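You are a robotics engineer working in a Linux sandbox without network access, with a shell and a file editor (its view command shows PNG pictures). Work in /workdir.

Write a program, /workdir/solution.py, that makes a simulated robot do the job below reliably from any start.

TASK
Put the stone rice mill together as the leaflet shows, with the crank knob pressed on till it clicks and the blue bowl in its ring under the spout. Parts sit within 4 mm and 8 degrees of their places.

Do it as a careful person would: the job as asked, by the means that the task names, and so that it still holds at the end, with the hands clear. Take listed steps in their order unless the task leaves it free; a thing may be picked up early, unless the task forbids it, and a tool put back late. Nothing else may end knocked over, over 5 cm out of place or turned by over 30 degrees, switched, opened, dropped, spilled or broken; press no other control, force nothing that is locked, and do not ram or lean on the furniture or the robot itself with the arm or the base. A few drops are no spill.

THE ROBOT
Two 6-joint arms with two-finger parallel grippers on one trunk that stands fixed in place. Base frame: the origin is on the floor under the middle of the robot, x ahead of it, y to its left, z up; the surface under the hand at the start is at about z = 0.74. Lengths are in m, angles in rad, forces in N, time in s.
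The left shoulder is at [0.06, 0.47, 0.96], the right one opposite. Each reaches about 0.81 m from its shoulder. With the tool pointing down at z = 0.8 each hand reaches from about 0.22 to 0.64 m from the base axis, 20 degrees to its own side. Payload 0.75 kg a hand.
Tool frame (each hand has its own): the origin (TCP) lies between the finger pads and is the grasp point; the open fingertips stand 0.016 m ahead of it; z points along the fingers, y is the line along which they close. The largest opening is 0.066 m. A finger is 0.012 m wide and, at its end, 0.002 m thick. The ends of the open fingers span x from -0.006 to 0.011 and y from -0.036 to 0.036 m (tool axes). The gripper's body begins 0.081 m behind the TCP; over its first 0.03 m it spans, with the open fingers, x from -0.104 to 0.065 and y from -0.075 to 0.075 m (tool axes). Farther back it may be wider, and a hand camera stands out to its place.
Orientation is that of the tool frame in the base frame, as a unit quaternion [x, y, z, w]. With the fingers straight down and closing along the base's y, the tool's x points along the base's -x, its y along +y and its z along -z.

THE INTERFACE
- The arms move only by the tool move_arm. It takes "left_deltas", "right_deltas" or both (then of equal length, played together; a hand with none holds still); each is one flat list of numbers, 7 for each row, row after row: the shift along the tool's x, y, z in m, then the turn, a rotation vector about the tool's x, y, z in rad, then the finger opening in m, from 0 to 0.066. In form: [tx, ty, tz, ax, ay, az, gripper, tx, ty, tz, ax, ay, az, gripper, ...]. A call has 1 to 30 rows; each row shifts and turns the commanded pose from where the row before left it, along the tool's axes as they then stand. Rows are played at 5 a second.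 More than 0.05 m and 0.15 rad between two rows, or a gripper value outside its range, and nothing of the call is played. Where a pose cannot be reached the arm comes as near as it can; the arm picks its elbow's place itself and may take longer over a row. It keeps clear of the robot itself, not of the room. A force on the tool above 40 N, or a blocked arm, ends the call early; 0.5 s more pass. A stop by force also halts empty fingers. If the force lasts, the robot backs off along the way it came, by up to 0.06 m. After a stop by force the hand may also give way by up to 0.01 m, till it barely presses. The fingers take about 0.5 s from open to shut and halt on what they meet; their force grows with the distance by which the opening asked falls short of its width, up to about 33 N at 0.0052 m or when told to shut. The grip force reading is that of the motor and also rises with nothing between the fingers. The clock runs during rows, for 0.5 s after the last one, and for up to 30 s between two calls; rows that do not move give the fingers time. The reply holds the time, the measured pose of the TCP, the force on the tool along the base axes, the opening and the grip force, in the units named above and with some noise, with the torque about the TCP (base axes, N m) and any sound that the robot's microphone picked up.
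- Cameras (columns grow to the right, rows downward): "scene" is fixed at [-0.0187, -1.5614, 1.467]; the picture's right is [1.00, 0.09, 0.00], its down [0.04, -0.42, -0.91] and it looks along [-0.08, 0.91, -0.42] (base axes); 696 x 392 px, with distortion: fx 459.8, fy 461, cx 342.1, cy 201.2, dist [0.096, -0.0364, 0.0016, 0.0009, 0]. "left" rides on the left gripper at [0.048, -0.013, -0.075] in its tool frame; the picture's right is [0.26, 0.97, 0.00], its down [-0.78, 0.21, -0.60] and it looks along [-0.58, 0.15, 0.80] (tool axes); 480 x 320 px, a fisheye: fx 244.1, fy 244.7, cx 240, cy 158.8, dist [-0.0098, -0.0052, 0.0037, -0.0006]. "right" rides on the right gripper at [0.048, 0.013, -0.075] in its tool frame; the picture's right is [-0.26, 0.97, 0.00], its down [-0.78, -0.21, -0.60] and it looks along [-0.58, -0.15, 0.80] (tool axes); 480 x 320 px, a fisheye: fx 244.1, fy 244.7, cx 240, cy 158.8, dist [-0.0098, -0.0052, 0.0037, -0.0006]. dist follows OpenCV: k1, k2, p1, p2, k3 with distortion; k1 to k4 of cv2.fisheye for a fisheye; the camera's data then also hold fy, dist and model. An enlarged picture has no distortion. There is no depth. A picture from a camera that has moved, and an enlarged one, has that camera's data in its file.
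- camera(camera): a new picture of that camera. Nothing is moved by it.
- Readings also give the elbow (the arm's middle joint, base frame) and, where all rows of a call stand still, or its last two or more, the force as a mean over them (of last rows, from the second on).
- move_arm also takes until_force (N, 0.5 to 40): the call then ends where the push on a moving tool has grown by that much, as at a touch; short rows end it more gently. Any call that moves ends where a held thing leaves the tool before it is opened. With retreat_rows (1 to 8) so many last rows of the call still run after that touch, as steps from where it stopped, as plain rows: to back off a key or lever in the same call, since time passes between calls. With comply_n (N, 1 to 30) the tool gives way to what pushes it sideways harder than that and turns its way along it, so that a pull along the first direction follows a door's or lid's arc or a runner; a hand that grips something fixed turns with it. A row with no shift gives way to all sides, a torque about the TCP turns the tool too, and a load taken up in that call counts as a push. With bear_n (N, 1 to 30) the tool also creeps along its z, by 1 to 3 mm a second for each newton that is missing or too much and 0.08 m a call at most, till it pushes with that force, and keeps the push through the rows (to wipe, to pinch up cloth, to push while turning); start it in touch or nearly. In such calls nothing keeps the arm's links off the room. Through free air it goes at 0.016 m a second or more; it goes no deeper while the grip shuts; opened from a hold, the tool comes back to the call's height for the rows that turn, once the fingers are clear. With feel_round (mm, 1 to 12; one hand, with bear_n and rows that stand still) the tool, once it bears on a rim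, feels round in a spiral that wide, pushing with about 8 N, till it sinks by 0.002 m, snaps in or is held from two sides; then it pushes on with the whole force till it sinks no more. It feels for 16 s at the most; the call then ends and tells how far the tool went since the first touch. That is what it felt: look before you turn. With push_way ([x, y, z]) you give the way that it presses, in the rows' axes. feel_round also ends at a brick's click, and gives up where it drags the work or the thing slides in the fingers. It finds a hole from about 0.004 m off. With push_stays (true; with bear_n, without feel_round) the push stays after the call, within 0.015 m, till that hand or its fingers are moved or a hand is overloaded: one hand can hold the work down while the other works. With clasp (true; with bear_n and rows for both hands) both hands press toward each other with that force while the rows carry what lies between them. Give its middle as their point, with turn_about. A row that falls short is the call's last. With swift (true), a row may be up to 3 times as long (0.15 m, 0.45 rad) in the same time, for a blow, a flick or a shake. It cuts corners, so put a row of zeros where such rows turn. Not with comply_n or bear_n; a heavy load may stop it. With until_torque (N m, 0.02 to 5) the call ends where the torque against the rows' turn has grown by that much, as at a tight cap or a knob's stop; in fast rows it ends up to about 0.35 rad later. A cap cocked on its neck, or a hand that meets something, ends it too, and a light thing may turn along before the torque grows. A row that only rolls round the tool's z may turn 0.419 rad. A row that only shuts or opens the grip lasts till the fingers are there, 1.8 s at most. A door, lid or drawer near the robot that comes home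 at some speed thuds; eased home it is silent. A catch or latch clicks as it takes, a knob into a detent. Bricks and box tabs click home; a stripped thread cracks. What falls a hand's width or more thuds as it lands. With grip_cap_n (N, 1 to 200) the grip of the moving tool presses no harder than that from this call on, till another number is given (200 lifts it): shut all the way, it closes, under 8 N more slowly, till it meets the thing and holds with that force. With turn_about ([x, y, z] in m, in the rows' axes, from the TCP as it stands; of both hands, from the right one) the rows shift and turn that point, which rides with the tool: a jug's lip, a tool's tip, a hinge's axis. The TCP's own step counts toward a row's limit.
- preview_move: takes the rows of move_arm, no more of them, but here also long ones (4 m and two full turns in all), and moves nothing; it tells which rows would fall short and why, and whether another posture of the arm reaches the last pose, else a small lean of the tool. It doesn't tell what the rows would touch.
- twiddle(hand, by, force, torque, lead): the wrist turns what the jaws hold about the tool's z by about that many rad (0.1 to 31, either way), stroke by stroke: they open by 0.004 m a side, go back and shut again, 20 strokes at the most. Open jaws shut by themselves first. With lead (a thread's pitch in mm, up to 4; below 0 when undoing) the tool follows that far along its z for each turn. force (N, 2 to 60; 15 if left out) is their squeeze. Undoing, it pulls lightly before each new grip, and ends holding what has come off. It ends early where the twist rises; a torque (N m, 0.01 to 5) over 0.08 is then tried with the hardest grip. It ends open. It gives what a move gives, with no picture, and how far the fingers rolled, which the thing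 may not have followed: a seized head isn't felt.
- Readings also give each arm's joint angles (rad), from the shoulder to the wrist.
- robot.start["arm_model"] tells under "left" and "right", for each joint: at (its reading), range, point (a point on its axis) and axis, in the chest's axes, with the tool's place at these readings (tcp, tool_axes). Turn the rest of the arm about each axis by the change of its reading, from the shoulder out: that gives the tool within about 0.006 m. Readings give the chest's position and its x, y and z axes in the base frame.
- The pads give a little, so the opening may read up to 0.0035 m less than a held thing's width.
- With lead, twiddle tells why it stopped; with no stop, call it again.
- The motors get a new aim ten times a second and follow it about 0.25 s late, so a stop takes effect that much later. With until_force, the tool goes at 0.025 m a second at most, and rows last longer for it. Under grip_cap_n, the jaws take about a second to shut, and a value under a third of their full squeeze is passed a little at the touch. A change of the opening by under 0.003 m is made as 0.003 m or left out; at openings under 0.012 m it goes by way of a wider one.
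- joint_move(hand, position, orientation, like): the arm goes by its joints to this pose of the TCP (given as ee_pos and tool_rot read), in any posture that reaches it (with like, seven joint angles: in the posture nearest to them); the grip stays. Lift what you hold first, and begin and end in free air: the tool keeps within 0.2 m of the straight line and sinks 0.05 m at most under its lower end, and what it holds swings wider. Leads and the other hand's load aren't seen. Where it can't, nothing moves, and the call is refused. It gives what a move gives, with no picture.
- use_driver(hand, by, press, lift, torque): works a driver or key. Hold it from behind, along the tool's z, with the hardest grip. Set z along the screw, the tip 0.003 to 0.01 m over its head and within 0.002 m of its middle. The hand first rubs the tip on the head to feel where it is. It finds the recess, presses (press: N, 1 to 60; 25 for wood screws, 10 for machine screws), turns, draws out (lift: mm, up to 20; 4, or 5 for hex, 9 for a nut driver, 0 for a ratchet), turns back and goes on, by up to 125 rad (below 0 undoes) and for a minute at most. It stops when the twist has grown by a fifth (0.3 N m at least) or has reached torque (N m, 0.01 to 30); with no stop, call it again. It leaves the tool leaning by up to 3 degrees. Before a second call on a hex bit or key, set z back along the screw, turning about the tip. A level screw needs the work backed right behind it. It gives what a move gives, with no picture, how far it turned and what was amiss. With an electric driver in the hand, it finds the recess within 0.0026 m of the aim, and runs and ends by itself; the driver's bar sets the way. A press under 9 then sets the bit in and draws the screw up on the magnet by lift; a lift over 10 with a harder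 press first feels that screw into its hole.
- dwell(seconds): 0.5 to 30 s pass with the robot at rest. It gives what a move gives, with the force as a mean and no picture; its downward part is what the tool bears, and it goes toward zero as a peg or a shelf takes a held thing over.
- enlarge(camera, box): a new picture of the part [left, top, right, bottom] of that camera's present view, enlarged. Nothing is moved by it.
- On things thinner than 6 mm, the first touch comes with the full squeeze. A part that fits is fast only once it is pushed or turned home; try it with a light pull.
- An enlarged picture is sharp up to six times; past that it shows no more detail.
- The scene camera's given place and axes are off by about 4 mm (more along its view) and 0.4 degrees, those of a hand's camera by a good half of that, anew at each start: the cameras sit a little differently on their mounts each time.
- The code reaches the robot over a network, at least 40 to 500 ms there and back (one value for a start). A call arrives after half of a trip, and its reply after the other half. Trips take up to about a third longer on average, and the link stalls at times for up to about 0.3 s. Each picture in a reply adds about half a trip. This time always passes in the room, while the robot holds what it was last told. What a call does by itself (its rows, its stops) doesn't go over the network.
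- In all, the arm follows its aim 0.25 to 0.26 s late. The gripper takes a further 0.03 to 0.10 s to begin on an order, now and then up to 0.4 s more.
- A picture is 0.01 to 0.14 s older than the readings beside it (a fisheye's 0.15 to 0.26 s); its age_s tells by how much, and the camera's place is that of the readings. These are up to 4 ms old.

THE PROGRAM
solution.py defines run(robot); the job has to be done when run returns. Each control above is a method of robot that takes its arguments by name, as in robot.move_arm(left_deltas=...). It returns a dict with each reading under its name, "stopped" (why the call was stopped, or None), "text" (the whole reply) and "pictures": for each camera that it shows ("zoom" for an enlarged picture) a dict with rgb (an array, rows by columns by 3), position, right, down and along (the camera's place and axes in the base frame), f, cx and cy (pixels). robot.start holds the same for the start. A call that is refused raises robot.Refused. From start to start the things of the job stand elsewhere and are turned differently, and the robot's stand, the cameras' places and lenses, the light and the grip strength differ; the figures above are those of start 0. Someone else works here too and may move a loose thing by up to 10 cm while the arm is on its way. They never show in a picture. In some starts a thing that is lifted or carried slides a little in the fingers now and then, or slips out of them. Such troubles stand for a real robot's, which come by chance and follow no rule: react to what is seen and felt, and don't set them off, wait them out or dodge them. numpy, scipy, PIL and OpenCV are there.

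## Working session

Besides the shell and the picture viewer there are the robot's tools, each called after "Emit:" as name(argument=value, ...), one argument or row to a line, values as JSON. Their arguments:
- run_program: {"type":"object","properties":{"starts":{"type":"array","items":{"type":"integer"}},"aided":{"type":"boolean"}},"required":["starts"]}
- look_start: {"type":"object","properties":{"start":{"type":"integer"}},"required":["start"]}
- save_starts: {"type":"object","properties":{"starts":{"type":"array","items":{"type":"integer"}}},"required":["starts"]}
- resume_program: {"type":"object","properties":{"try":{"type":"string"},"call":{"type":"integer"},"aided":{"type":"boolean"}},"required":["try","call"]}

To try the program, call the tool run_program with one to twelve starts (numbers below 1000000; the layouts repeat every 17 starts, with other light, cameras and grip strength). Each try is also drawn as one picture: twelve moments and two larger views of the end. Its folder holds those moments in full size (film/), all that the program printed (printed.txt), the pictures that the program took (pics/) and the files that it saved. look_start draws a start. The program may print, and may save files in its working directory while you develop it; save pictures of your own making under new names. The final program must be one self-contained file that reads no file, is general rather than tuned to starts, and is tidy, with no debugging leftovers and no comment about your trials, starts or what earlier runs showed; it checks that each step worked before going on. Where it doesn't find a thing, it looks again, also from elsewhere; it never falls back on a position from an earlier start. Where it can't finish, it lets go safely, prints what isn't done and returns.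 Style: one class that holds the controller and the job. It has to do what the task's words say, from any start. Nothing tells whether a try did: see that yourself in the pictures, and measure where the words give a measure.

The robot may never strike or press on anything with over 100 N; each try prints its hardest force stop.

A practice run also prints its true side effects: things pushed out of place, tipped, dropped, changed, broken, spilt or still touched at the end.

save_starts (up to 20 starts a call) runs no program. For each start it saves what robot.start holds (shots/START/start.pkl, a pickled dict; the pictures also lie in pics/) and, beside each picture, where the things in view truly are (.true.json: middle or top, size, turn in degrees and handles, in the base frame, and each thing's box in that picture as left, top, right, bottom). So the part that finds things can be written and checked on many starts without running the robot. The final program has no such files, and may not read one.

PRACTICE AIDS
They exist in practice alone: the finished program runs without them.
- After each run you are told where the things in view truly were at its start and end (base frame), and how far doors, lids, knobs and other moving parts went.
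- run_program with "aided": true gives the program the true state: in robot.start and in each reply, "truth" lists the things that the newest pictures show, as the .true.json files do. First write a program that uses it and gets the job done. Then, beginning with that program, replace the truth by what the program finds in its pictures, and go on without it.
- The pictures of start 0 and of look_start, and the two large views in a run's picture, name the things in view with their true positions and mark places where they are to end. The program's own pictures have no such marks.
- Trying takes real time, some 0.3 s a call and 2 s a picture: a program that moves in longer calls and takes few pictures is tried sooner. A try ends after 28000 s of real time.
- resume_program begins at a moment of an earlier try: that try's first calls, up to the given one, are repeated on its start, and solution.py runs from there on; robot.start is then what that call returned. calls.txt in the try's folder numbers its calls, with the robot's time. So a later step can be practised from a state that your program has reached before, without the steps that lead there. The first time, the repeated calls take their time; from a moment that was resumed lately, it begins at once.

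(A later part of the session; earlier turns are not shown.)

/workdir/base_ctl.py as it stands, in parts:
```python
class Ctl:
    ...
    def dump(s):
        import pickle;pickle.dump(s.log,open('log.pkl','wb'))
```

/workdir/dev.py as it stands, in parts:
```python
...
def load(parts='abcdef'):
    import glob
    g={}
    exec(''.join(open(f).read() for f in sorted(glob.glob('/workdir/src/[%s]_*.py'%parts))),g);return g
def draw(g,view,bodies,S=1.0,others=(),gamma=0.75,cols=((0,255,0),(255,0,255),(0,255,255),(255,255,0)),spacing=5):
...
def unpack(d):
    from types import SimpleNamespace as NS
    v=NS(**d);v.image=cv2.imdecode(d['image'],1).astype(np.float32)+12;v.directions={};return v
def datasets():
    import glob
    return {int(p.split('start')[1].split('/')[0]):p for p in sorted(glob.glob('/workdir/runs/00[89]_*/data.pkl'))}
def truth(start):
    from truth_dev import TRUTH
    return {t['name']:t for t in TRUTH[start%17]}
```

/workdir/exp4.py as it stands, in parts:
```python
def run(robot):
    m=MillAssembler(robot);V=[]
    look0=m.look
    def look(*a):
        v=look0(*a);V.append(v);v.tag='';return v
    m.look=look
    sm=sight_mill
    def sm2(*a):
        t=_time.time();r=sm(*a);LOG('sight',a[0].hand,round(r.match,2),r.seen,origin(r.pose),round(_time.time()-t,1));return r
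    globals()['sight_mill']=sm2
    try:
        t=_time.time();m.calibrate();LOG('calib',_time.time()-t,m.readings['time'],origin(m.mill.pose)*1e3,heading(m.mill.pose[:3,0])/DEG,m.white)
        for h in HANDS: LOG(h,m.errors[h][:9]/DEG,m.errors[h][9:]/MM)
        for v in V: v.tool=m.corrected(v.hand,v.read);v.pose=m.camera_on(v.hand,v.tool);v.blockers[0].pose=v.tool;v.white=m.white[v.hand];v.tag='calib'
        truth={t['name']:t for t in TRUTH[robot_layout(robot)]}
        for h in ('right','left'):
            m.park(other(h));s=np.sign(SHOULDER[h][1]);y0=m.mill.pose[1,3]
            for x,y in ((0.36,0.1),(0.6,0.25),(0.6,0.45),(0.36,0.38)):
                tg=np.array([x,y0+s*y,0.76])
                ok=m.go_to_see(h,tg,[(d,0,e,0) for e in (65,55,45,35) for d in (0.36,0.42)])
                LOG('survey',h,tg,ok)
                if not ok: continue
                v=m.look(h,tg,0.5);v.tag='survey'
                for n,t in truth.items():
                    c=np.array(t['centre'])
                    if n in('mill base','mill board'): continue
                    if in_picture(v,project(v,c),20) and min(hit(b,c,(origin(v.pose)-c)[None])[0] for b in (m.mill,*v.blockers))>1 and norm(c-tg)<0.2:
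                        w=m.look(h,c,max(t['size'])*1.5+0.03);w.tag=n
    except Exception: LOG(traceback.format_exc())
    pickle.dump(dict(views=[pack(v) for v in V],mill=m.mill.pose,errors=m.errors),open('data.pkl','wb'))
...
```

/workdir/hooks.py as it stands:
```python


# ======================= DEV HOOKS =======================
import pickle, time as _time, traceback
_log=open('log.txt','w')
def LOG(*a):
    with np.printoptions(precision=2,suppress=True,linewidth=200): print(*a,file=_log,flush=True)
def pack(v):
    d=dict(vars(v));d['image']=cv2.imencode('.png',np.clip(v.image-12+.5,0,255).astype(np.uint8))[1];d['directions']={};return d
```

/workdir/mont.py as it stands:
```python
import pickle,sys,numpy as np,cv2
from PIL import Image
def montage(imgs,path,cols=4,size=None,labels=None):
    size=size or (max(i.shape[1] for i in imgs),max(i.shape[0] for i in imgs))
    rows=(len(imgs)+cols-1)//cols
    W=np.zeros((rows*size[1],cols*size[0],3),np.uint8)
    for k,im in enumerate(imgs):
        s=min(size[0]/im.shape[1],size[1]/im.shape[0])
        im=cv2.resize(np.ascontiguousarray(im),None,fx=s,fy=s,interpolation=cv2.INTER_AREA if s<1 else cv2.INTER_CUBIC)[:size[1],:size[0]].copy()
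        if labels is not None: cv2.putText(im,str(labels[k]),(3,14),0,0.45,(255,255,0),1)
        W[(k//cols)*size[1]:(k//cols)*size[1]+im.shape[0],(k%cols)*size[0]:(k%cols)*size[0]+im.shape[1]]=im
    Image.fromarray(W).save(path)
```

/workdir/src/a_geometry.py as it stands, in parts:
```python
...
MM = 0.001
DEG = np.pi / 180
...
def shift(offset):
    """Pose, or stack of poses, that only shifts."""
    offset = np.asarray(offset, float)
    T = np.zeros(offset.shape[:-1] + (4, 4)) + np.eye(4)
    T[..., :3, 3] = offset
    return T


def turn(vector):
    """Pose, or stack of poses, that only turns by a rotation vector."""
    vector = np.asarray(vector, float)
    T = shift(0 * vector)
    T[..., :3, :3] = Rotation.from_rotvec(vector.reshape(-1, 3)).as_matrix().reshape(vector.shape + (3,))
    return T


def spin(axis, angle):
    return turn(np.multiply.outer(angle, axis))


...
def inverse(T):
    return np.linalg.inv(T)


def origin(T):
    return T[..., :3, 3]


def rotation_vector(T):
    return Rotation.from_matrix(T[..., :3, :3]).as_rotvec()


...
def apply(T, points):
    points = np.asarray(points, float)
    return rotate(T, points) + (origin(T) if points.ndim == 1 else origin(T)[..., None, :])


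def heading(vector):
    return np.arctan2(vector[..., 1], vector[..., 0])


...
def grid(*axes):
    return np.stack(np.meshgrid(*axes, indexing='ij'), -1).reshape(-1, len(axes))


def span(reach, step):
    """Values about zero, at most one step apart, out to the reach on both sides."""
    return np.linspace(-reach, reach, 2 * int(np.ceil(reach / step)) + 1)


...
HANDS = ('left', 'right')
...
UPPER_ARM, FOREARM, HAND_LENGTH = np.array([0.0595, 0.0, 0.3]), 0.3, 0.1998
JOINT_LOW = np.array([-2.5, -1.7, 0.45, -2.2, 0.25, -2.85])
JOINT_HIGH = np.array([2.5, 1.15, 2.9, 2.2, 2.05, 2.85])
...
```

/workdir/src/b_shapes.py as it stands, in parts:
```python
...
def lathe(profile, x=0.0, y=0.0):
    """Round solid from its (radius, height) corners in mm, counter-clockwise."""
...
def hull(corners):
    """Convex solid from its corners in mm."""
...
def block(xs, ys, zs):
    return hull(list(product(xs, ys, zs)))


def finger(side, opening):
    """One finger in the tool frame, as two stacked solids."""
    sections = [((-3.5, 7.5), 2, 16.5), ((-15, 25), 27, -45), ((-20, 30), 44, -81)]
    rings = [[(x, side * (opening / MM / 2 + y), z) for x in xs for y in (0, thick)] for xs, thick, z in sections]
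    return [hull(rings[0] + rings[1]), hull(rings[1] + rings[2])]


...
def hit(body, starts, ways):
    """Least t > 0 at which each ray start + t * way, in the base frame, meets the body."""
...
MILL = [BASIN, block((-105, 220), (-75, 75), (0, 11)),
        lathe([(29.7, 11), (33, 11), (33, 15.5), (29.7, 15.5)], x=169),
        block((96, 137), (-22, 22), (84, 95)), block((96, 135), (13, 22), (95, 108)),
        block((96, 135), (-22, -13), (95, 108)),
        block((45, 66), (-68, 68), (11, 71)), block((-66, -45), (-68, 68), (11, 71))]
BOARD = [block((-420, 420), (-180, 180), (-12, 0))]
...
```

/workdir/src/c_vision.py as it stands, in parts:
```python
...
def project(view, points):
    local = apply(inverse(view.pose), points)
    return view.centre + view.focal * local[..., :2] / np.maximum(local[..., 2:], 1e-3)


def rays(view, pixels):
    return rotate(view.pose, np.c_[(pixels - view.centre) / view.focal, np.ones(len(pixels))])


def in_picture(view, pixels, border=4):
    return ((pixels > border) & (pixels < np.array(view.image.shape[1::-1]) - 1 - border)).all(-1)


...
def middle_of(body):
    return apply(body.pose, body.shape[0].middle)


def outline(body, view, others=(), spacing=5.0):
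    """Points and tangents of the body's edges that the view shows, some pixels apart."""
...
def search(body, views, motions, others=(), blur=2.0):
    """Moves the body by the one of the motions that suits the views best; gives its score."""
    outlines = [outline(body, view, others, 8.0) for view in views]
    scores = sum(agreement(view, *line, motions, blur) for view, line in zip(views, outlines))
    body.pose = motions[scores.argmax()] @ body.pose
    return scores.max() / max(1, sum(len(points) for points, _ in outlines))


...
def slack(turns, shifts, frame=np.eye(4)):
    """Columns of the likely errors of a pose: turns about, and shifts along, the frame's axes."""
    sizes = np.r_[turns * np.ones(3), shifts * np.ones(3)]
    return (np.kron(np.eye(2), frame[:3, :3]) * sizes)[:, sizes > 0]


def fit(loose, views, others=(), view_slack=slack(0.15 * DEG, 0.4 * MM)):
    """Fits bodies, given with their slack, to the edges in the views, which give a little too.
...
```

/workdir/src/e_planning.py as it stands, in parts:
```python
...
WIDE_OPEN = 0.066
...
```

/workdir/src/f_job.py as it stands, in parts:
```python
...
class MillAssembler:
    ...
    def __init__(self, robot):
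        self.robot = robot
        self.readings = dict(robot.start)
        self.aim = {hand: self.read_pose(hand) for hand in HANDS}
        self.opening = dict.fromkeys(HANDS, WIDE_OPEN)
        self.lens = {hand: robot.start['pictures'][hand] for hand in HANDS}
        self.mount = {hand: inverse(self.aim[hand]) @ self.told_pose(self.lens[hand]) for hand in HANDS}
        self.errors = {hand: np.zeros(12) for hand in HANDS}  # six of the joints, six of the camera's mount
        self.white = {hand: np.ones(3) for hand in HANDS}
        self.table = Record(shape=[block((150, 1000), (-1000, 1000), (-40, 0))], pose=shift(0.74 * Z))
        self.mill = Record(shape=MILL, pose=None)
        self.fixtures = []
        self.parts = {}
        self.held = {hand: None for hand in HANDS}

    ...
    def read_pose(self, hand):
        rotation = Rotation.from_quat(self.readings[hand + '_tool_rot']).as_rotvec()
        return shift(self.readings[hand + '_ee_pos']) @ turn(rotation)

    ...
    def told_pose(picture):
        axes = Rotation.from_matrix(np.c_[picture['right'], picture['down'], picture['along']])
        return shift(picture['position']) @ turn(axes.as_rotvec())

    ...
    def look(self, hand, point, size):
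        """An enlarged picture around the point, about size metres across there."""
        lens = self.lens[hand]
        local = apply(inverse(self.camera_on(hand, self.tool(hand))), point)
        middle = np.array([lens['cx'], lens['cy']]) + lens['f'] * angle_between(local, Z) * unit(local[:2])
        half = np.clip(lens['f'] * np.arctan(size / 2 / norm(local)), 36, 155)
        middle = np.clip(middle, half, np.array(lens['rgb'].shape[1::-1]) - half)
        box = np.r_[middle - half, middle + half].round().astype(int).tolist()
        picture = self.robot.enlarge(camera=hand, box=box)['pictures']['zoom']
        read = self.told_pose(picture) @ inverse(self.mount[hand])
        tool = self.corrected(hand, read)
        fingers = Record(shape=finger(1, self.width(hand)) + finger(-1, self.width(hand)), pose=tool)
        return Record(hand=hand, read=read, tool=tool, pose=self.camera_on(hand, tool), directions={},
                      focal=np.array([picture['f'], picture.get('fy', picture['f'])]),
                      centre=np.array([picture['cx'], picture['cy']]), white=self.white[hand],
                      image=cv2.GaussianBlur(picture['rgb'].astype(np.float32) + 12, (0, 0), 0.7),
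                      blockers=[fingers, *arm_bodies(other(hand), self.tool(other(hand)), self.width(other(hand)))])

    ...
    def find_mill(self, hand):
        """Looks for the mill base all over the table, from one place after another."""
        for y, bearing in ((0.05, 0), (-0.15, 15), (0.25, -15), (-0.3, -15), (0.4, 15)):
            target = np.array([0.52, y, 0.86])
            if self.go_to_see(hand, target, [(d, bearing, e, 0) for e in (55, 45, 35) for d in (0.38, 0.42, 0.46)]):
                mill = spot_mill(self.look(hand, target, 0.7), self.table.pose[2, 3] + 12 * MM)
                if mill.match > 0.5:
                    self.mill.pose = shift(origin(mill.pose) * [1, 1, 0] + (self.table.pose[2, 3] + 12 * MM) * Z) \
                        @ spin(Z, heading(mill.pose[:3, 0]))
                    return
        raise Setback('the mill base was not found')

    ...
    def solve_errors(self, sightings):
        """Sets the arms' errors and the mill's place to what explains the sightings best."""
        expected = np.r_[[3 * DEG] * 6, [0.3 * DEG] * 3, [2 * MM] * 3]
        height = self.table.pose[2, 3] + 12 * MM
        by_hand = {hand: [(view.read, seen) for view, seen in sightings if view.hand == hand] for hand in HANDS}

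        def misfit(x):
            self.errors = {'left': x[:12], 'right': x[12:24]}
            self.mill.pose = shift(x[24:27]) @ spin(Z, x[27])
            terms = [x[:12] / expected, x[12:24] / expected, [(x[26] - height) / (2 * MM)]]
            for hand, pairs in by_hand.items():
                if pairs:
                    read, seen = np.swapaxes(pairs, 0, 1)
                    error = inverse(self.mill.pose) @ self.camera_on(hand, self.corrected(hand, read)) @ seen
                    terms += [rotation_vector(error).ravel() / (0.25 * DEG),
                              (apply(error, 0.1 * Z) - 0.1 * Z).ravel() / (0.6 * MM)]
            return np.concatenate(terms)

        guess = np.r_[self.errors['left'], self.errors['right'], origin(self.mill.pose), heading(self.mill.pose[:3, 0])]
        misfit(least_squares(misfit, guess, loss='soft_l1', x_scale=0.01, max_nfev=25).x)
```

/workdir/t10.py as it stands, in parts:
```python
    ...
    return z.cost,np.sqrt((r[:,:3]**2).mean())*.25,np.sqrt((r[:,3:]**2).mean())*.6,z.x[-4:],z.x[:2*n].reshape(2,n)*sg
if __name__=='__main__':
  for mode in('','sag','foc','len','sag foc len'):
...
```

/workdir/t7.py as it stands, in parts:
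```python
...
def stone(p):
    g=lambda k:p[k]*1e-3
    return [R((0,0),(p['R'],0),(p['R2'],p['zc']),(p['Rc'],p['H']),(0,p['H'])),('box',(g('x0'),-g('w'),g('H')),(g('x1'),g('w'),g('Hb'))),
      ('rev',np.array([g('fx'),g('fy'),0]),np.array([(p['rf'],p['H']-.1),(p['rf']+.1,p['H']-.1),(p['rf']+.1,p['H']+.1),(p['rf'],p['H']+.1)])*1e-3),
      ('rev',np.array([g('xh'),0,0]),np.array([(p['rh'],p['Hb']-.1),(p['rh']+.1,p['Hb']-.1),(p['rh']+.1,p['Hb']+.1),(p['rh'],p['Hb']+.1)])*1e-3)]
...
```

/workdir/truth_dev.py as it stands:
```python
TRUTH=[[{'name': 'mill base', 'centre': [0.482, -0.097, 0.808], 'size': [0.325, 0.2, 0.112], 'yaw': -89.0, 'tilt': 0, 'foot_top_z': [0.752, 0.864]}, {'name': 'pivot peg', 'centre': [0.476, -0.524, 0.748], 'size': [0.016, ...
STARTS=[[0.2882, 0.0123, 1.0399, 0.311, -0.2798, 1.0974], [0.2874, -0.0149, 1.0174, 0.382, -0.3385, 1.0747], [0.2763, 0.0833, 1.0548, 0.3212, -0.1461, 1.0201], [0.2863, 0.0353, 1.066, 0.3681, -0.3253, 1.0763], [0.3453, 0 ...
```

```bash
cd /workdir
python3 - <<'E'
import re
p='/workdir/src/f_job.py';s=open(p).read()
s=s.replace("""        self.aim = {hand: self.read_pose(hand) for hand in HANDS}
        self.opening = dict.fromkeys(HANDS, WIDE_OPEN)
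        self.lens = {hand: robot.start['pictures'][hand] for hand in HANDS}
        self.mount = {hand: inverse(self.aim[hand]) @ self.told_pose(self.lens[hand]) for hand in HANDS}
""","""        self.lens = {hand: robot.start['pictures'][hand] for hand in HANDS}
        self.mount, self.bias = {}, dict.fromkeys(HANDS, 0.0)
        for hand in HANDS:  # the cameras' places are the reference; the tools' readings lie a little off it
            read, camera = self.read_pose(hand), self.told_pose(self.lens[hand])
            self.mount[hand] = shift(MOUNT[hand]) @ turn(rotation_vector(inverse(read) @ camera))
            self.bias[hand] = apply(read, MOUNT[hand]) - origin(camera)
        self.aim = {hand: self.read_pose(hand) for hand in HANDS}
        self.opening = dict.fromkeys(HANDS, WIDE_OPEN)
""")
s=s.replace("return shift(self.readings[hand + '_ee_pos']) @ turn(rotation)","return shift(np.array(self.readings[hand + '_ee_pos']) - self.bias[hand]) @ turn(rotation)")
s=s.replace("[0.3 * DEG] * 3, [2 * MM] * 3]","[0.3 * DEG] * 3, 2 * MM, 2 * MM, 4 * MM]")
open(p,'w').write(s)
p='/workdir/src/a_geometry.py';s=open(p).read()
s=s.replace("JOINT_LOW =","MOUNT = {'left': np.array([47.7, -12.55, -75]) * MM, 'right': np.array([47.7, 12.55, -75]) * MM}\nJOINT_LOW =")
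open(p,'w').write(s)
p='/workdir/src/b_shapes.py';s=open(p).read()
s=s.replace("side * (opening / MM / 2 + y)","side * (opening / MM / 2 + 0.7 + y)")
open(p,'w').write(s)
E
export OMP_NUM_THREADS=1; cat > /tmp/t.py <<'E'
from dev import *
G=load('abcde');globals().update(G)
ims=[];lab=[]
for n in ('rice hopper','crank pin','crank knob','bronze bush'):
  k=0
  for s,path in list(datasets().items())[::-1] if n!='crank knob' else datasets().items():
    D=pickle.load(open(path,'rb'));V=[d for d in D['views'] if d['tag']==n]
    if V and k<8: ims.append(draw(G,unpack(V[-1]),[],gamma=1));lab.append(s);k+=1
  while k<8: ims.append(ims[-1]*0);lab.append('');k+=1
montage(ims,'/tmp/a.png',8,(200,200),lab)
E
python3 - < /tmp/t.py
```

```text
(no output)
```

View /tmp/a.png

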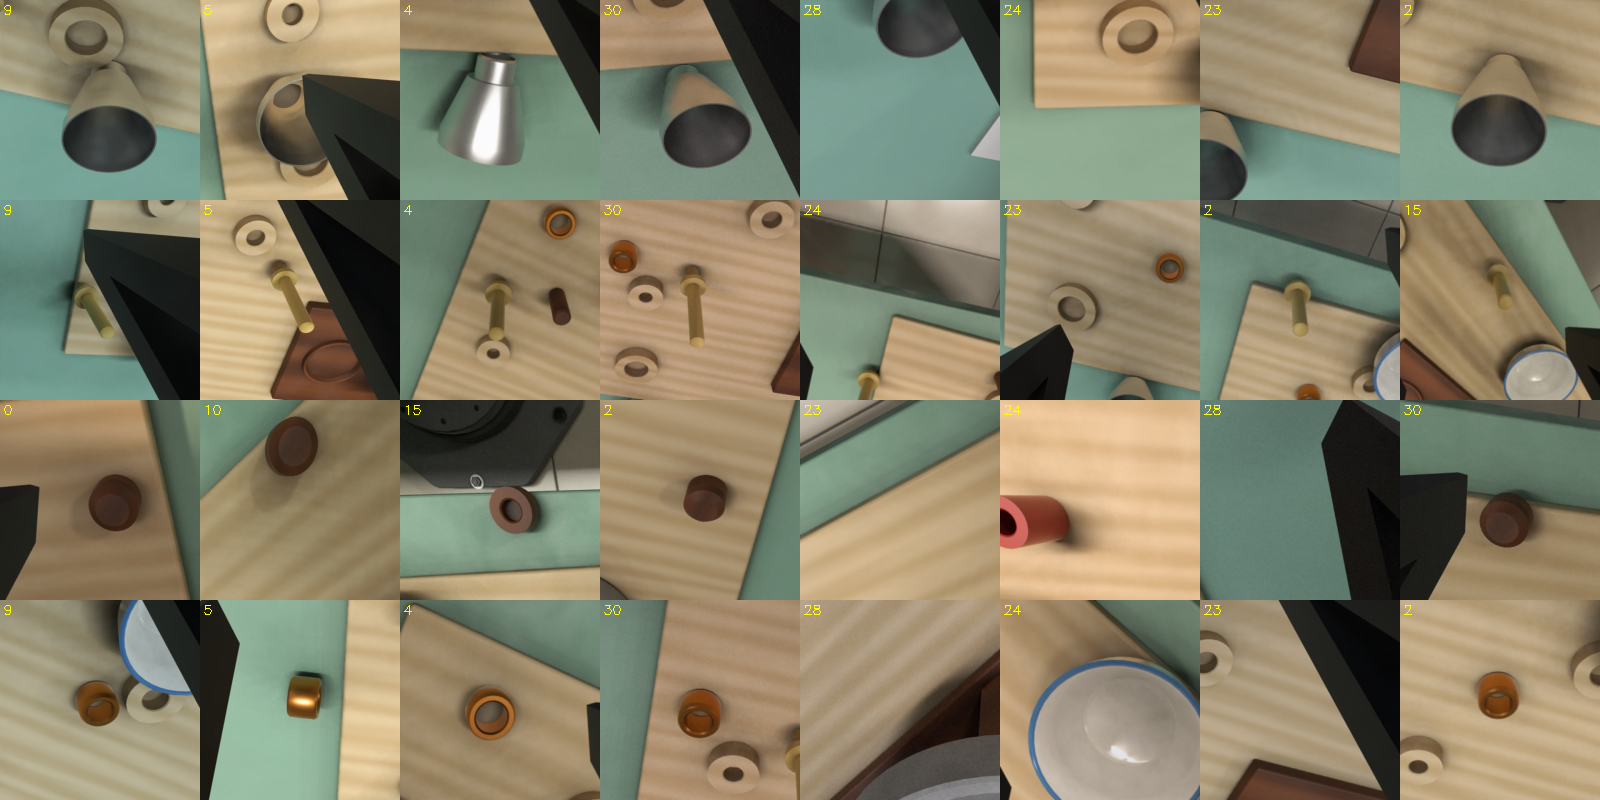

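```bash
cd /workdir && cat >> src/b_shapes.py <<'E'
HOLDER = [lathe([(8, 0), (17, 0), (17, 14), (8, 14)])]

# Each part's frame lies in the middle of its underside, with z up as it sits in the mill.
SHAPES = {
    'peg': [lathe([(0, 0), (6.4, 0), (8, 1.6), (8, 44.4), (6.4, 46), (0, 46)])],
    'bush': [lathe([(8.3, 0), (12.7, 0), (12.7, 15.8), (11.5, 18), (9.3, 18), (8.3, 17)])],
    'stone': [lathe([(0, 18), (13, 18), (13, 0), (64, 0), (64, 38), (0, 38)]),
              hull([(x, side * y, z) for x, y in ((-50, 13), (95, 13), (99, 7)) for side in (1, -1) for z in (38, 60)]),
              lathe([(0, 60), (6.35, 60), (6.35, 60.05), (0, 60.05)], x=83),
              lathe([(0, 38), (13, 38), (13, 38.05), (0, 38.05)], y=38)],
    'pin': [lathe([(0, 0), (4.8, 0), (5.9, 1.2), (5.9, 21.5), (12, 21.5), (12, 26.5), (5.9, 26.5),
                   (5.9, 89.8), (4.8, 91), (0, 91)])],
    'grip': [lathe([(6.5, 0), (13.2, 0), (13.2, 55), (6.5, 55)])],
    'knob': [lathe([(0, 10), (6.2, 10), (6.2, 0), (13.5, 0), (13.5, 16), (9, 21), (0, 21)])],
    'hopper': [lathe([(11.5, 0), (12.7, 0), (12.7, 15), (17, 15), (28.7, 54), (28.9, 66), (27.9, 66),
                      (27.7, 54), (16, 16), (11.5, 16)])],
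    'bowl': [lathe([(0, 0), (24.7, 0), (30, 8), (36.7, 18), (41, 30), (45, 43), (42.8, 43), (38.8, 30),
                    (34.5, 19), (27, 9), (0, 5)])],
}
E
export OMP_NUM_THREADS=1; cat > t11.py <<'E'
from dev import *
G=load('abcde');globals().update(G)
NAMES={'peg':'pivot peg','bush':'bronze bush','stone':'top stone','pin':'crank pin','grip':'crank grip','knob':'crank knob','hopper':'rice hopper','bowl':'small blue bowl'}
H=dict(peg=46,bush=18,stone=60,pin=91,grip=55,knob=21,hopper=66,bowl=43)
def true_pose(s,n,mill):
    tr=truth(s);t=tr[NAMES[n]];m=tr['mill base'];T0=shift([*m['centre'][:2],0.752])@spin(Z,m['yaw']*DEG)@shift([-0.0575,0,0])
    R=spin(Z,t['yaw']*DEG)@spin(X,t['tilt']*DEG if t['tilt']>5 else 0)
    return shift(origin(mill)-origin(T0))@shift(t['centre'])@R@shift([-0.0175*(n=='stone'),0,-H[n]*MM/2])
if __name__=='__main__':
  out={};ims=[];lab=[]
  for s,path in datasets().items():
    D=pickle.load(open(path,'rb'));V=[unpack(d) for d in D['views'] if d['tag']!='calib'];mill=Record(shape=MILL,pose=D['mill'])
    B={n:Record(shape=SHAPES[n],pose=true_pose(s,n,D['mill'])) for n in NAMES};txt=''
    for n,b in B.items():
        vs=[v for v in V if in_picture(v,project(v,middle_of(b)),10) and v.focal[0]<1000][:5]
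        if not vs: txt+=' %s -'%n;continue
        o=[mill]+[x for x in B.values() if x is not b];T0=b.pose
        search(b,vs,shift(grid(span(5*MM,MM),span(5*MM,MM),[0])),o)
        fit([(b,slack([0,0,2*DEG],[2*MM,2*MM,1*MM]))],vs,o)
        txt+=' %s %.2f %s'%(n,b.match,((origin(b.pose)-origin(T0))*1e3).round().astype(int))
        if s in(4,5,15) and n in('hopper','bush','knob','pin'):
            v=max(vs,key=lambda v:len(outline(b,v,o)[0]));ims.append(draw(G,v,[b],others=o,spacing=3));lab.append(s)
    print(s,txt);out[s]={n:b.pose for n,b in B.items()}
  pickle.dump(out,open('labels.pkl','wb'));montage(ims,'/tmp/a.png',4,(380,380),lab)
E
python3 t11.py
```

```text
0  peg 0.86 [2 0 1] bush 0.77 [2 0 1] stone 0.87 [-1  1 -1] pin 0.78 [2 0 0] grip 0.91 [0 0 0] knob 0.87 [-1  1  0] hopper 0.78 [2 1 1] bowl 0.72 [ 1  1 -1]
10  peg 0.88 [1 1 0] bush 0.79 [1 1 1] stone 0.87 [0 0 0] pin 0.81 [1 1 1] grip 0.90 [0 0 0] knob 0.87 [0 1 0] hopper 0.53 [11 -1  1] bowl 0.66 [ 0  0 -1]
15  peg 0.80 [ 2 -1  0] bush 0.79 [ 1 -2 -1] stone 0.87 [ 0 -1 -1] pin 0.80 [0 0 0] grip 0.88 [-1 -1  2] knob 0.90 [ 0 -1  0] hopper 0.83 [ 2 -1 -1] bowl 0.70 [ 0  0 -2]
2  peg 0.84 [-2 -1  0] bush 0.80 [-1  1  1] stone 0.86 [ 3 -2  0] pin 0.81 [-1  1  1] grip 0.88 [1 1 3] knob 0.86 [3 0 0] hopper 0.83 [ 0 -1  0] bowl 0.68 [-1  1 -1]
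23  peg 0.88 [ 1 -1  0] bush 0.74 [-1  1  2] stone 0.88 [-1  0  0] pin 0.88 [-2  2  0] grip 0.84 [-2  0  1] knob 0.85 [-1  1  0] hopper 0.86 [1 0 0] bowl 0.70 [1 1 0]
24  peg 0.86 [ 5 -4  0] bush 0.76 [ 7 -1  0] stone 0.82 [-2  0  0] pin 0.83 [ 7 -3  0] grip 0.88 [-2 -2  1] knob 0.86 [-4 -2  0] hopper 0.83 [6 2 0] bowl 0.74 [ 2 -3  0]
28  peg 0.86 [-4  1  0] bush 0.81 [-5 -1  0] stone 0.86 [ 2  1 -1] pin 0.84 [-5  0  0] grip 0.91 [1 2 0] knob 0.90 [2 3 0] hopper 0.88 [-4 -1  0] bowl 0.76 [-5 -2 -2]
30  peg 0.87 [ 0 -1  0] bush 0.84 [0 0 1] stone 0.88 [-2  0  0] pin 0.83 [0 0 0] grip 0.90 [-2 -1  1] knob 0.91 [-2 -2  0] hopper 0.88 [ 0  2 -1] bowl 0.75 [-1 -2  0]
4  peg 0.88 [-2  1  0] bush 0.83 [-4  0  2] stone 0.85 [-1  0  0] pin 0.81 [-3  1  2] grip 0.92 [ 0 -1  1] knob 0.89 [0 2 0] hopper 0.79 [-2 -1  0] bowl 0.67 [ 1  1 -1]
5  peg 0.89 [ 2 -2  0] bush 0.86 [1 0 0] stone 0.87 [-1 -2  1] pin 0.86 [0 0 2] grip 0.92 [-1  0  0] knob 0.90 [0 0 0] hopper 0.82 [1 0 2] bowl 0.64 [ 0 -1 -2]
9  peg 0.83 [ 3 -2  0] bush 0.84 [ 3 -1  1] stone 0.88 [-4  1  0] pin 0.85 [3 1 0] grip 0.89 [-3 -1  0] knob 0.90 [-3 -2  0] hopper 0.85 [3 1 0] bowl 0.62 [ 3 -1 -1]
```

View /tmp/a.png

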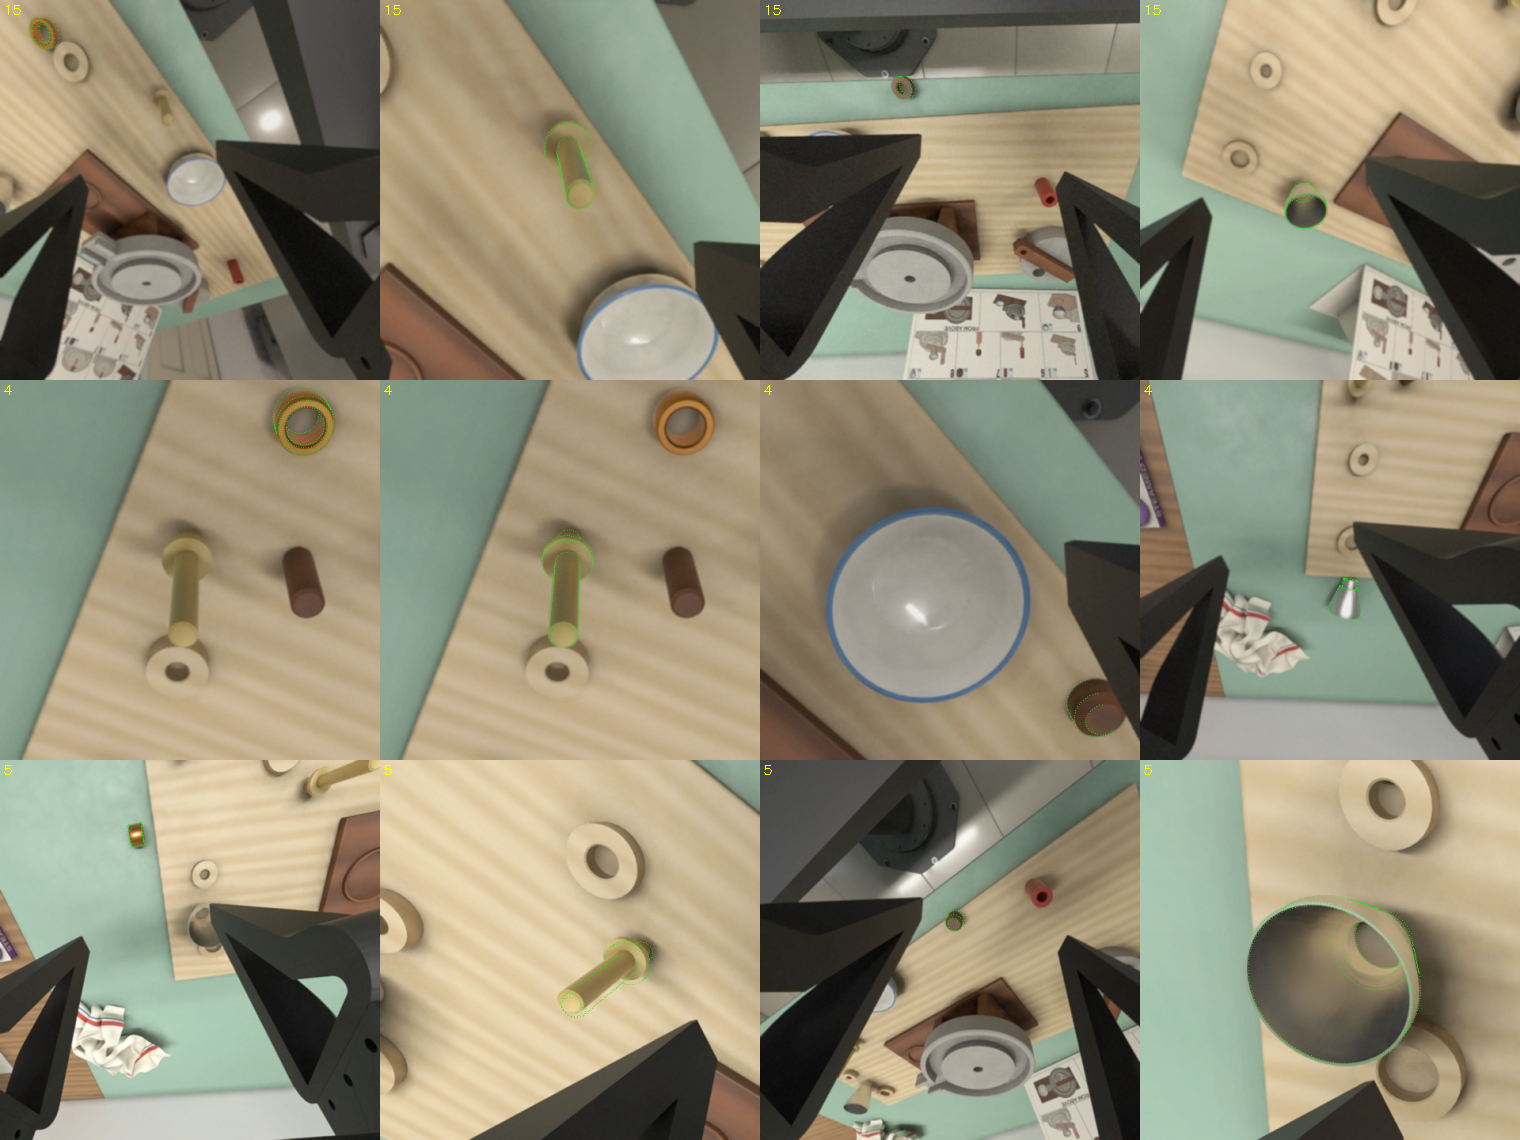

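```bash
cd /workdir && export OMP_NUM_THREADS=1; cat > t12.py <<'E'
from t11 import *
lab=pickle.load(open('labels.pkl','rb'));S={}
for s,path in datasets().items():
    D=pickle.load(open(path,'rb'));V=[unpack(d) for d in D['views'] if d['tag']!='calib']
    tr=truth(s);m=tr['mill base'];T0=shift([*m['centre'][:2],0.752])@spin(Z,m['yaw']*DEG)@shift([-0.0575,0,0]);b=tr['mill board']
    Bd=D['mill']@inverse(T0)@shift([*b['centre'][:2],0.752])@spin(Z,b['yaw']*DEG)
    B={n:Record(shape=SHAPES[n][:1],pose=T) for n,T in lab[s].items()}
    B['bar']=Record(shape=SHAPES['stone'][1:2],pose=lab[s]['stone']);B['basin']=Record(shape=MILL[:1]+MILL[3:6],pose=D['mill']);B['plate']=Record(shape=MILL[1:3]+MILL[6:],pose=D['mill'])
    B['wood']=Record(shape=BOARD,pose=Bd);B['mat']=Record(shape=[block((-440,500),(-210,230),(-20,-12))],pose=Bd)
    names=list(B)
    for v in V:
        px=grid(np.arange(2,478,3),np.arange(2,478,3));W=rays(v,px);t=np.array([hit(x,origin(v.pose),W) for x in [*B.values(),*v.blockers]])
        L=np.where(np.isfinite(t.min(0)),t.argmin(0),99).reshape(159,159).astype(np.uint8);ok=(cv2.erode(L,np.ones((3,3)))==cv2.dilate(L,np.ones((3,3)))).ravel();L=L.ravel()
        c=v.image[px[:,1],px[:,0]]/v.white;f=np.c_[np.log(c[:,0]/c[:,1]),np.log(c[:,1]/c[:,2]),np.log(c[:,1])]
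        for k,n in enumerate(names):
            x=f[ok&(L==k)]
            if len(x)>8: S.setdefault(n,[]).append((s,np.median(x,0),x[np.random.randint(len(x),size=150)]))
pickle.dump(S,open('/tmp/col.pkl','wb'))
img=np.full((700,1500,3),255,np.uint8);cols={}
for k,(n,a) in enumerate(S.items()):
    M=np.array([x[1] for x in a]);A=np.concatenate([x[2] for x in a]);print('%-7s'%n,len(a),np.median(A,0),'between',M.std(0),'all',A.std(0),'5-95',np.percentile(A,5,0),np.percentile(A,95,0))
    col=tuple(int(c) for c in cv2.applyColorMap(np.uint8([[k*97%256]]),cv2.COLORMAP_TURBO)[0,0])
    for p in A[np.random.randint(len(A),size=700)]:
        cv2.circle(img,(int(200+p[0]*450),int(600-p[1]*400)),1,col,-1);cv2.circle(img,(int(950+p[0]*450),int(150-p[2]*250)),1,col,-1)
    cols[n]=(col,np.median(A,0))
for n,(col,p) in cols.items():
    for q in((int(200+p[0]*450),int(600-p[1]*400)),(int(950+p[0]*450),int(150-p[2]*250))): cv2.putText(img,n,q,0,.6,(0,0,0),3);cv2.putText(img,n,q,0,.6,col,1)
cv2.imwrite('/tmp/a.png',img[...,::-1])
E
python3 t12.py
```

```text
stone   71 [ 0.01  0.01 -0.28] between [0.02 0.03 0.15] all [0.03 0.04 0.3 ] 5-95 [-0.   -0.01 -0.87] [ 0.07  0.1  -0.08]
pin     53 [ 0.13  0.42 -0.18] between [0.03 0.07 0.17] all [0.04 0.08 0.23] 5-95 [ 0.08  0.27 -0.55] [0.2  0.54 0.2 ]
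hopper  60 [ 0.    0.08 -0.29] between [0.06 0.08 0.32] all [0.09 0.1  0.41] 5-95 [-0.16 -0.05 -1.09] [0.12 0.24 0.21]
bowl    39 [-0.    0.01  0.11] between [0.01 0.01 0.16] all [0.07 0.07 0.23] 5-95 [-0.14 -0.15 -0.43] [0.01 0.03 0.44]
bar     63 [ 0.35  0.22 -0.81] between [0.03 0.05 0.18] all [0.05 0.06 0.26] 5-95 [ 0.27  0.12 -1.34] [ 0.42  0.32 -0.53]
basin   51 [ 0.01  0.01 -0.34] between [0.02 0.02 0.18] all [0.02 0.03 0.27] 5-95 [-0.01 -0.01 -0.72] [0.06 0.08 0.07]
plate   95 [ 0.34  0.2  -0.95] between [0.03 0.03 0.32] all [0.06 0.07 0.42] 5-95 [ 0.24  0.1  -1.82] [ 0.43  0.34 -0.55]
wood    209 [0.1  0.19 0.06] between [0.01 0.01 0.11] all [0.02 0.03 0.18] 5-95 [ 0.08  0.15 -0.28] [0.13 0.23 0.26]
mat     182 [-0.22  0.08 -0.03] between [0.01 0.01 0.14] all [0.02 0.01 0.18] 5-95 [-0.25  0.05 -0.36] [-0.18  0.1   0.21]
bush    44 [ 0.43  0.7  -0.63] between [0.12 0.16 0.24] all [0.14 0.2  0.34] 5-95 [ 0.07  0.22 -0.96] [0.54 0.93 0.22]
peg     38 [ 0.33  0.23 -0.77] between [0.03 0.06 0.23] all [0.06 0.08 0.26] 5-95 [ 0.24  0.11 -1.19] [ 0.42  0.36 -0.38]
grip    45 [ 0.73  0.17 -1.09] between [0.1  0.06 0.2 ] all [0.18 0.09 0.45] 5-95 [ 0.46 -0.01 -2.2 ] [ 1.08  0.24 -0.48]
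knob    35 [ 0.31  0.16 -0.96] between [0.04 0.05 0.15] all [0.07 0.08 0.2 ] 5-95 [ 0.19  0.06 -1.26] [ 0.4   0.3  -0.62]
```

View /tmp/a.png

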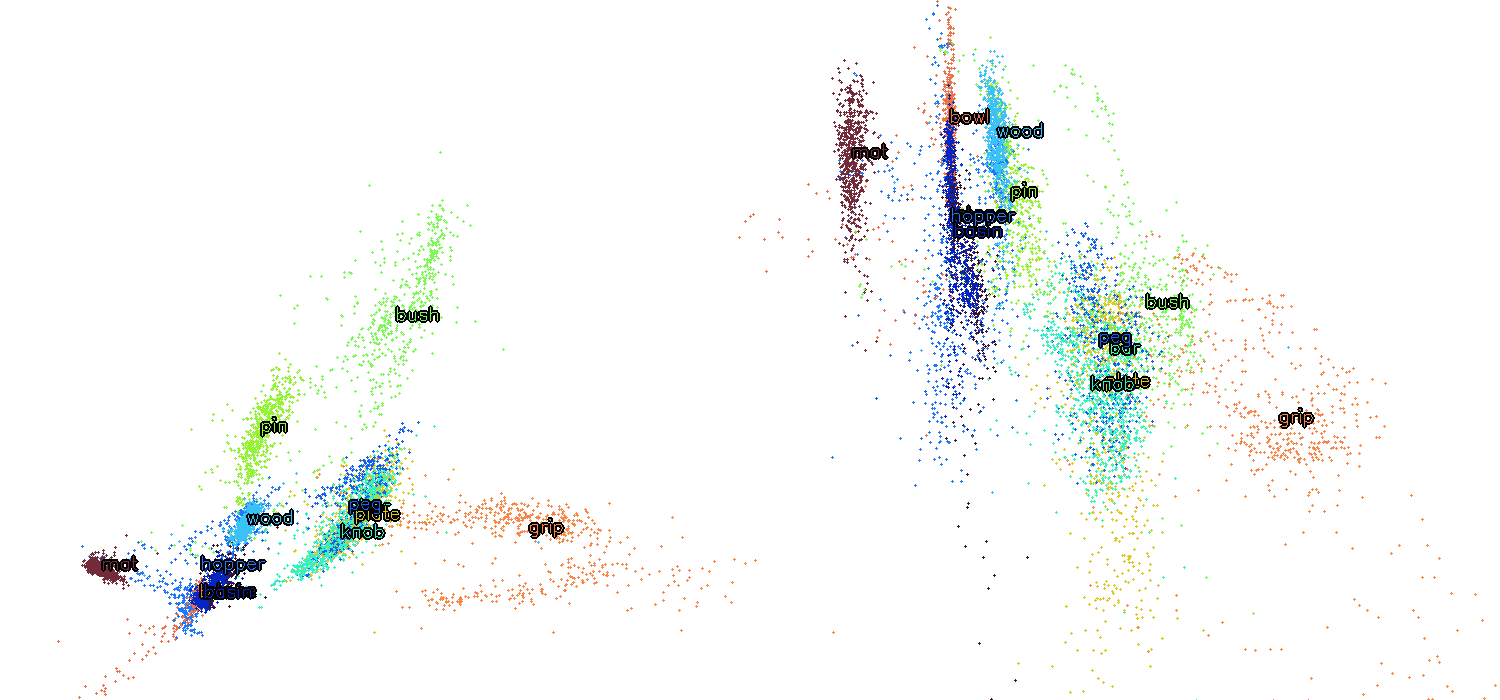

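```bash
cd /workdir && cat >> src/d_finding.py <<'E'


# Mean, spread and correlation of log(red / green) and log(green / blue), against the grey bed stone.
COLOURS = {'mat': (-0.22, 0.08, 0.045, 0.035, 0.0), 'board': (0.10, 0.19, 0.035, 0.045, 0.6),
           'grey': (0.0, 0.01, 0.035, 0.045, 0.6), 'blue': (-0.27, -0.24, 0.13, 0.11, 0.7),
           'rosewood': (0.33, 0.20, 0.075, 0.09, 0.8), 'bronze': (0.45, 0.72, 0.09, 0.18, 0.6),
           'red': (0.75, 0.15, 0.17, 0.1, 0.0), 'bamboo': (0.14, 0.43, 0.045, 0.085, 0.6)}


def coloured(view, names):
    """Mask of the pixels that have one of the colours."""
    if view.colours is None:
        log = np.log(cv2.GaussianBlur(view.image, (0, 0), 0.8) / view.white).astype(np.float32)
        costs = []
        for mean_a, mean_b, spread_a, spread_b, link in COLOURS.values():
            a, b = (log[..., 0] - log[..., 1] - mean_a) / spread_a, (log[..., 1] - log[..., 2] - mean_b) / spread_b
            costs.append((a * a + b * b - 2 * link * a * b) / (1 - link ** 2) + 2 * np.log(spread_a * spread_b))
        view.colours = np.argmin(costs, axis=0)
    return np.isin(view.colours, [list(COLOURS).index(name) for name in names])


def spot_board(views, mill):
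    """The board under the mill: the rectangle that holds the most wood and the least mat."""
    cell, cells = 4 * MM, np.arange(-175, 176)
    points = origin(mill.pose) + grid(cells, cells, [0]) * cell
    votes = np.zeros(len(points))
    for view in views:
        pixels = project(view, points)
        shown = np.flatnonzero(in_picture(view, pixels))
        column, row = (pixels[shown] + 0.5).astype(int).T
        votes[shown] += (1.0 * coloured(view, ['board']) - coloured(view, ['mat']))[row, column]
    votes = np.sign(votes).reshape(len(cells), -1).astype(np.float32)
    options = []
    for yaw in span(30, 1):
        turned = cv2.warpAffine(votes, cv2.getRotationMatrix2D((175, 175), -yaw, 1), votes.shape)
        inside = cv2.boxFilter(turned, -1, (211, 91))[125:226, 125:226]
        place = (np.array([*np.unravel_index(inside.argmax(), inside.shape), 50]) - 50) * cell
        options.append((inside.max(), shift(origin(mill.pose)) @ spin(Z, yaw * DEG) @ shift(place) @ spin(Z, -np.pi / 2)))
    board = Record(shape=BOARD, pose=max(options, key=lambda option: option[0])[1])
    fit([(board, slack([0, 0, 1 * DEG], [4 * MM, 4 * MM, 0]))], views, [mill])
    return board
E
sed -i "s/directions={},\$/directions={}, colours=None,/" src/f_job.py && sed -i "s/v.directions={};return v/v.directions={};v.colours=None;return v/" dev.py && sed -i "s/d\['directions'\]={};return d/d['directions']={};d['colours']=None;return d/" hooks.py
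export OMP_NUM_THREADS=1; cat > /tmp/t.py <<'E'
from dev import *
import time
G=load('abcde');globals().update(G);ims=[];lab=[];BD={}
for s,path in datasets().items():
    D=pickle.load(open(path,'rb'));V=[unpack(d) for d in D['views'] if d['tag'] in('calib','survey')];mill=Record(shape=MILL,pose=D['mill'])
    t=time.time();b=spot_board(V[::1],mill);BD[s]=b.pose
    tr=truth(s);m=tr['mill base'];T0=shift([*m['centre'][:2],0.752])@spin(Z,m['yaw']*DEG)@shift([-0.0575,0,0]);bb=tr['mill board']
    E=inverse(D['mill']@inverse(T0)@shift([*bb['centre'][:2],0.752])@spin(Z,bb['yaw']*DEG))@b.pose
    print(s,round(b.match,2),origin(E)*1e3,heading(E[:3,0])/DEG,round(time.time()-t,1))
    xs=np.arange(-.5,.6,.002);ys=np.arange(.36,-.26,-.002);P=apply(b.pose,grid(ys,xs,[0.012])[:,[1,0,2]]);st=[]
    for v in V:
        px=project(v,P);ok=in_picture(v,px);ok[ok]=hit(v.blockers[0],P[ok],origin(v.pose)-P[ok])>1
        c=cv2.remap(v.image/v.white,px.reshape(len(ys),len(xs),2).astype(np.float32),None,cv2.INTER_LINEAR);c[~ok.reshape(len(ys),-1)]=np.nan;st.append(c)
    im=np.clip(np.nan_to_num(np.nanmedian(st,0))*140,0,255).astype(np.uint8)
    for x in range(0,550,50): im[:4,x]=255
    ims.append(im);lab.append(s)
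pickle.dump(BD,open('boards.pkl','wb'));montage(ims[:9],'/tmp/a.png',3,labels=lab)
E
python3 -W ignore - < /tmp/t.py
```

```text
0 0.87 [-0.25  0.46  0.  ] 0.017774385097280066 1.9
10 0.88 [0.1  0.04 0.  ] 0.00894152436135981 1.8
15 0.82 [ 0.45 -0.49  0.  ] -0.023650658302795734 2.0
2 0.81 [0.41 0.71 0.  ] -0.34342186738763486 1.5
23 0.85 [-0.66 -0.13  0.  ] 0.045185882529787245 2.3
24 0.83 [ 0.52 -0.29  0.  ] -0.07019071279413254 2.1
28 0.88 [ 1.36 -1.35  0.  ] -0.0025421682109274544 1.6
30 0.88 [-0.1  -1.12  0.  ] -0.03538908819604477 1.5
4 0.88 [ 0.72 -0.03  0.  ] -0.04365275658247969 2.4
5 0.84 [ 0.86 -0.47  0.  ] 0.01695531531429868 2.4
9 0.84 [-0.69  0.14  0.  ] -0.13339677462080776 2.4
```

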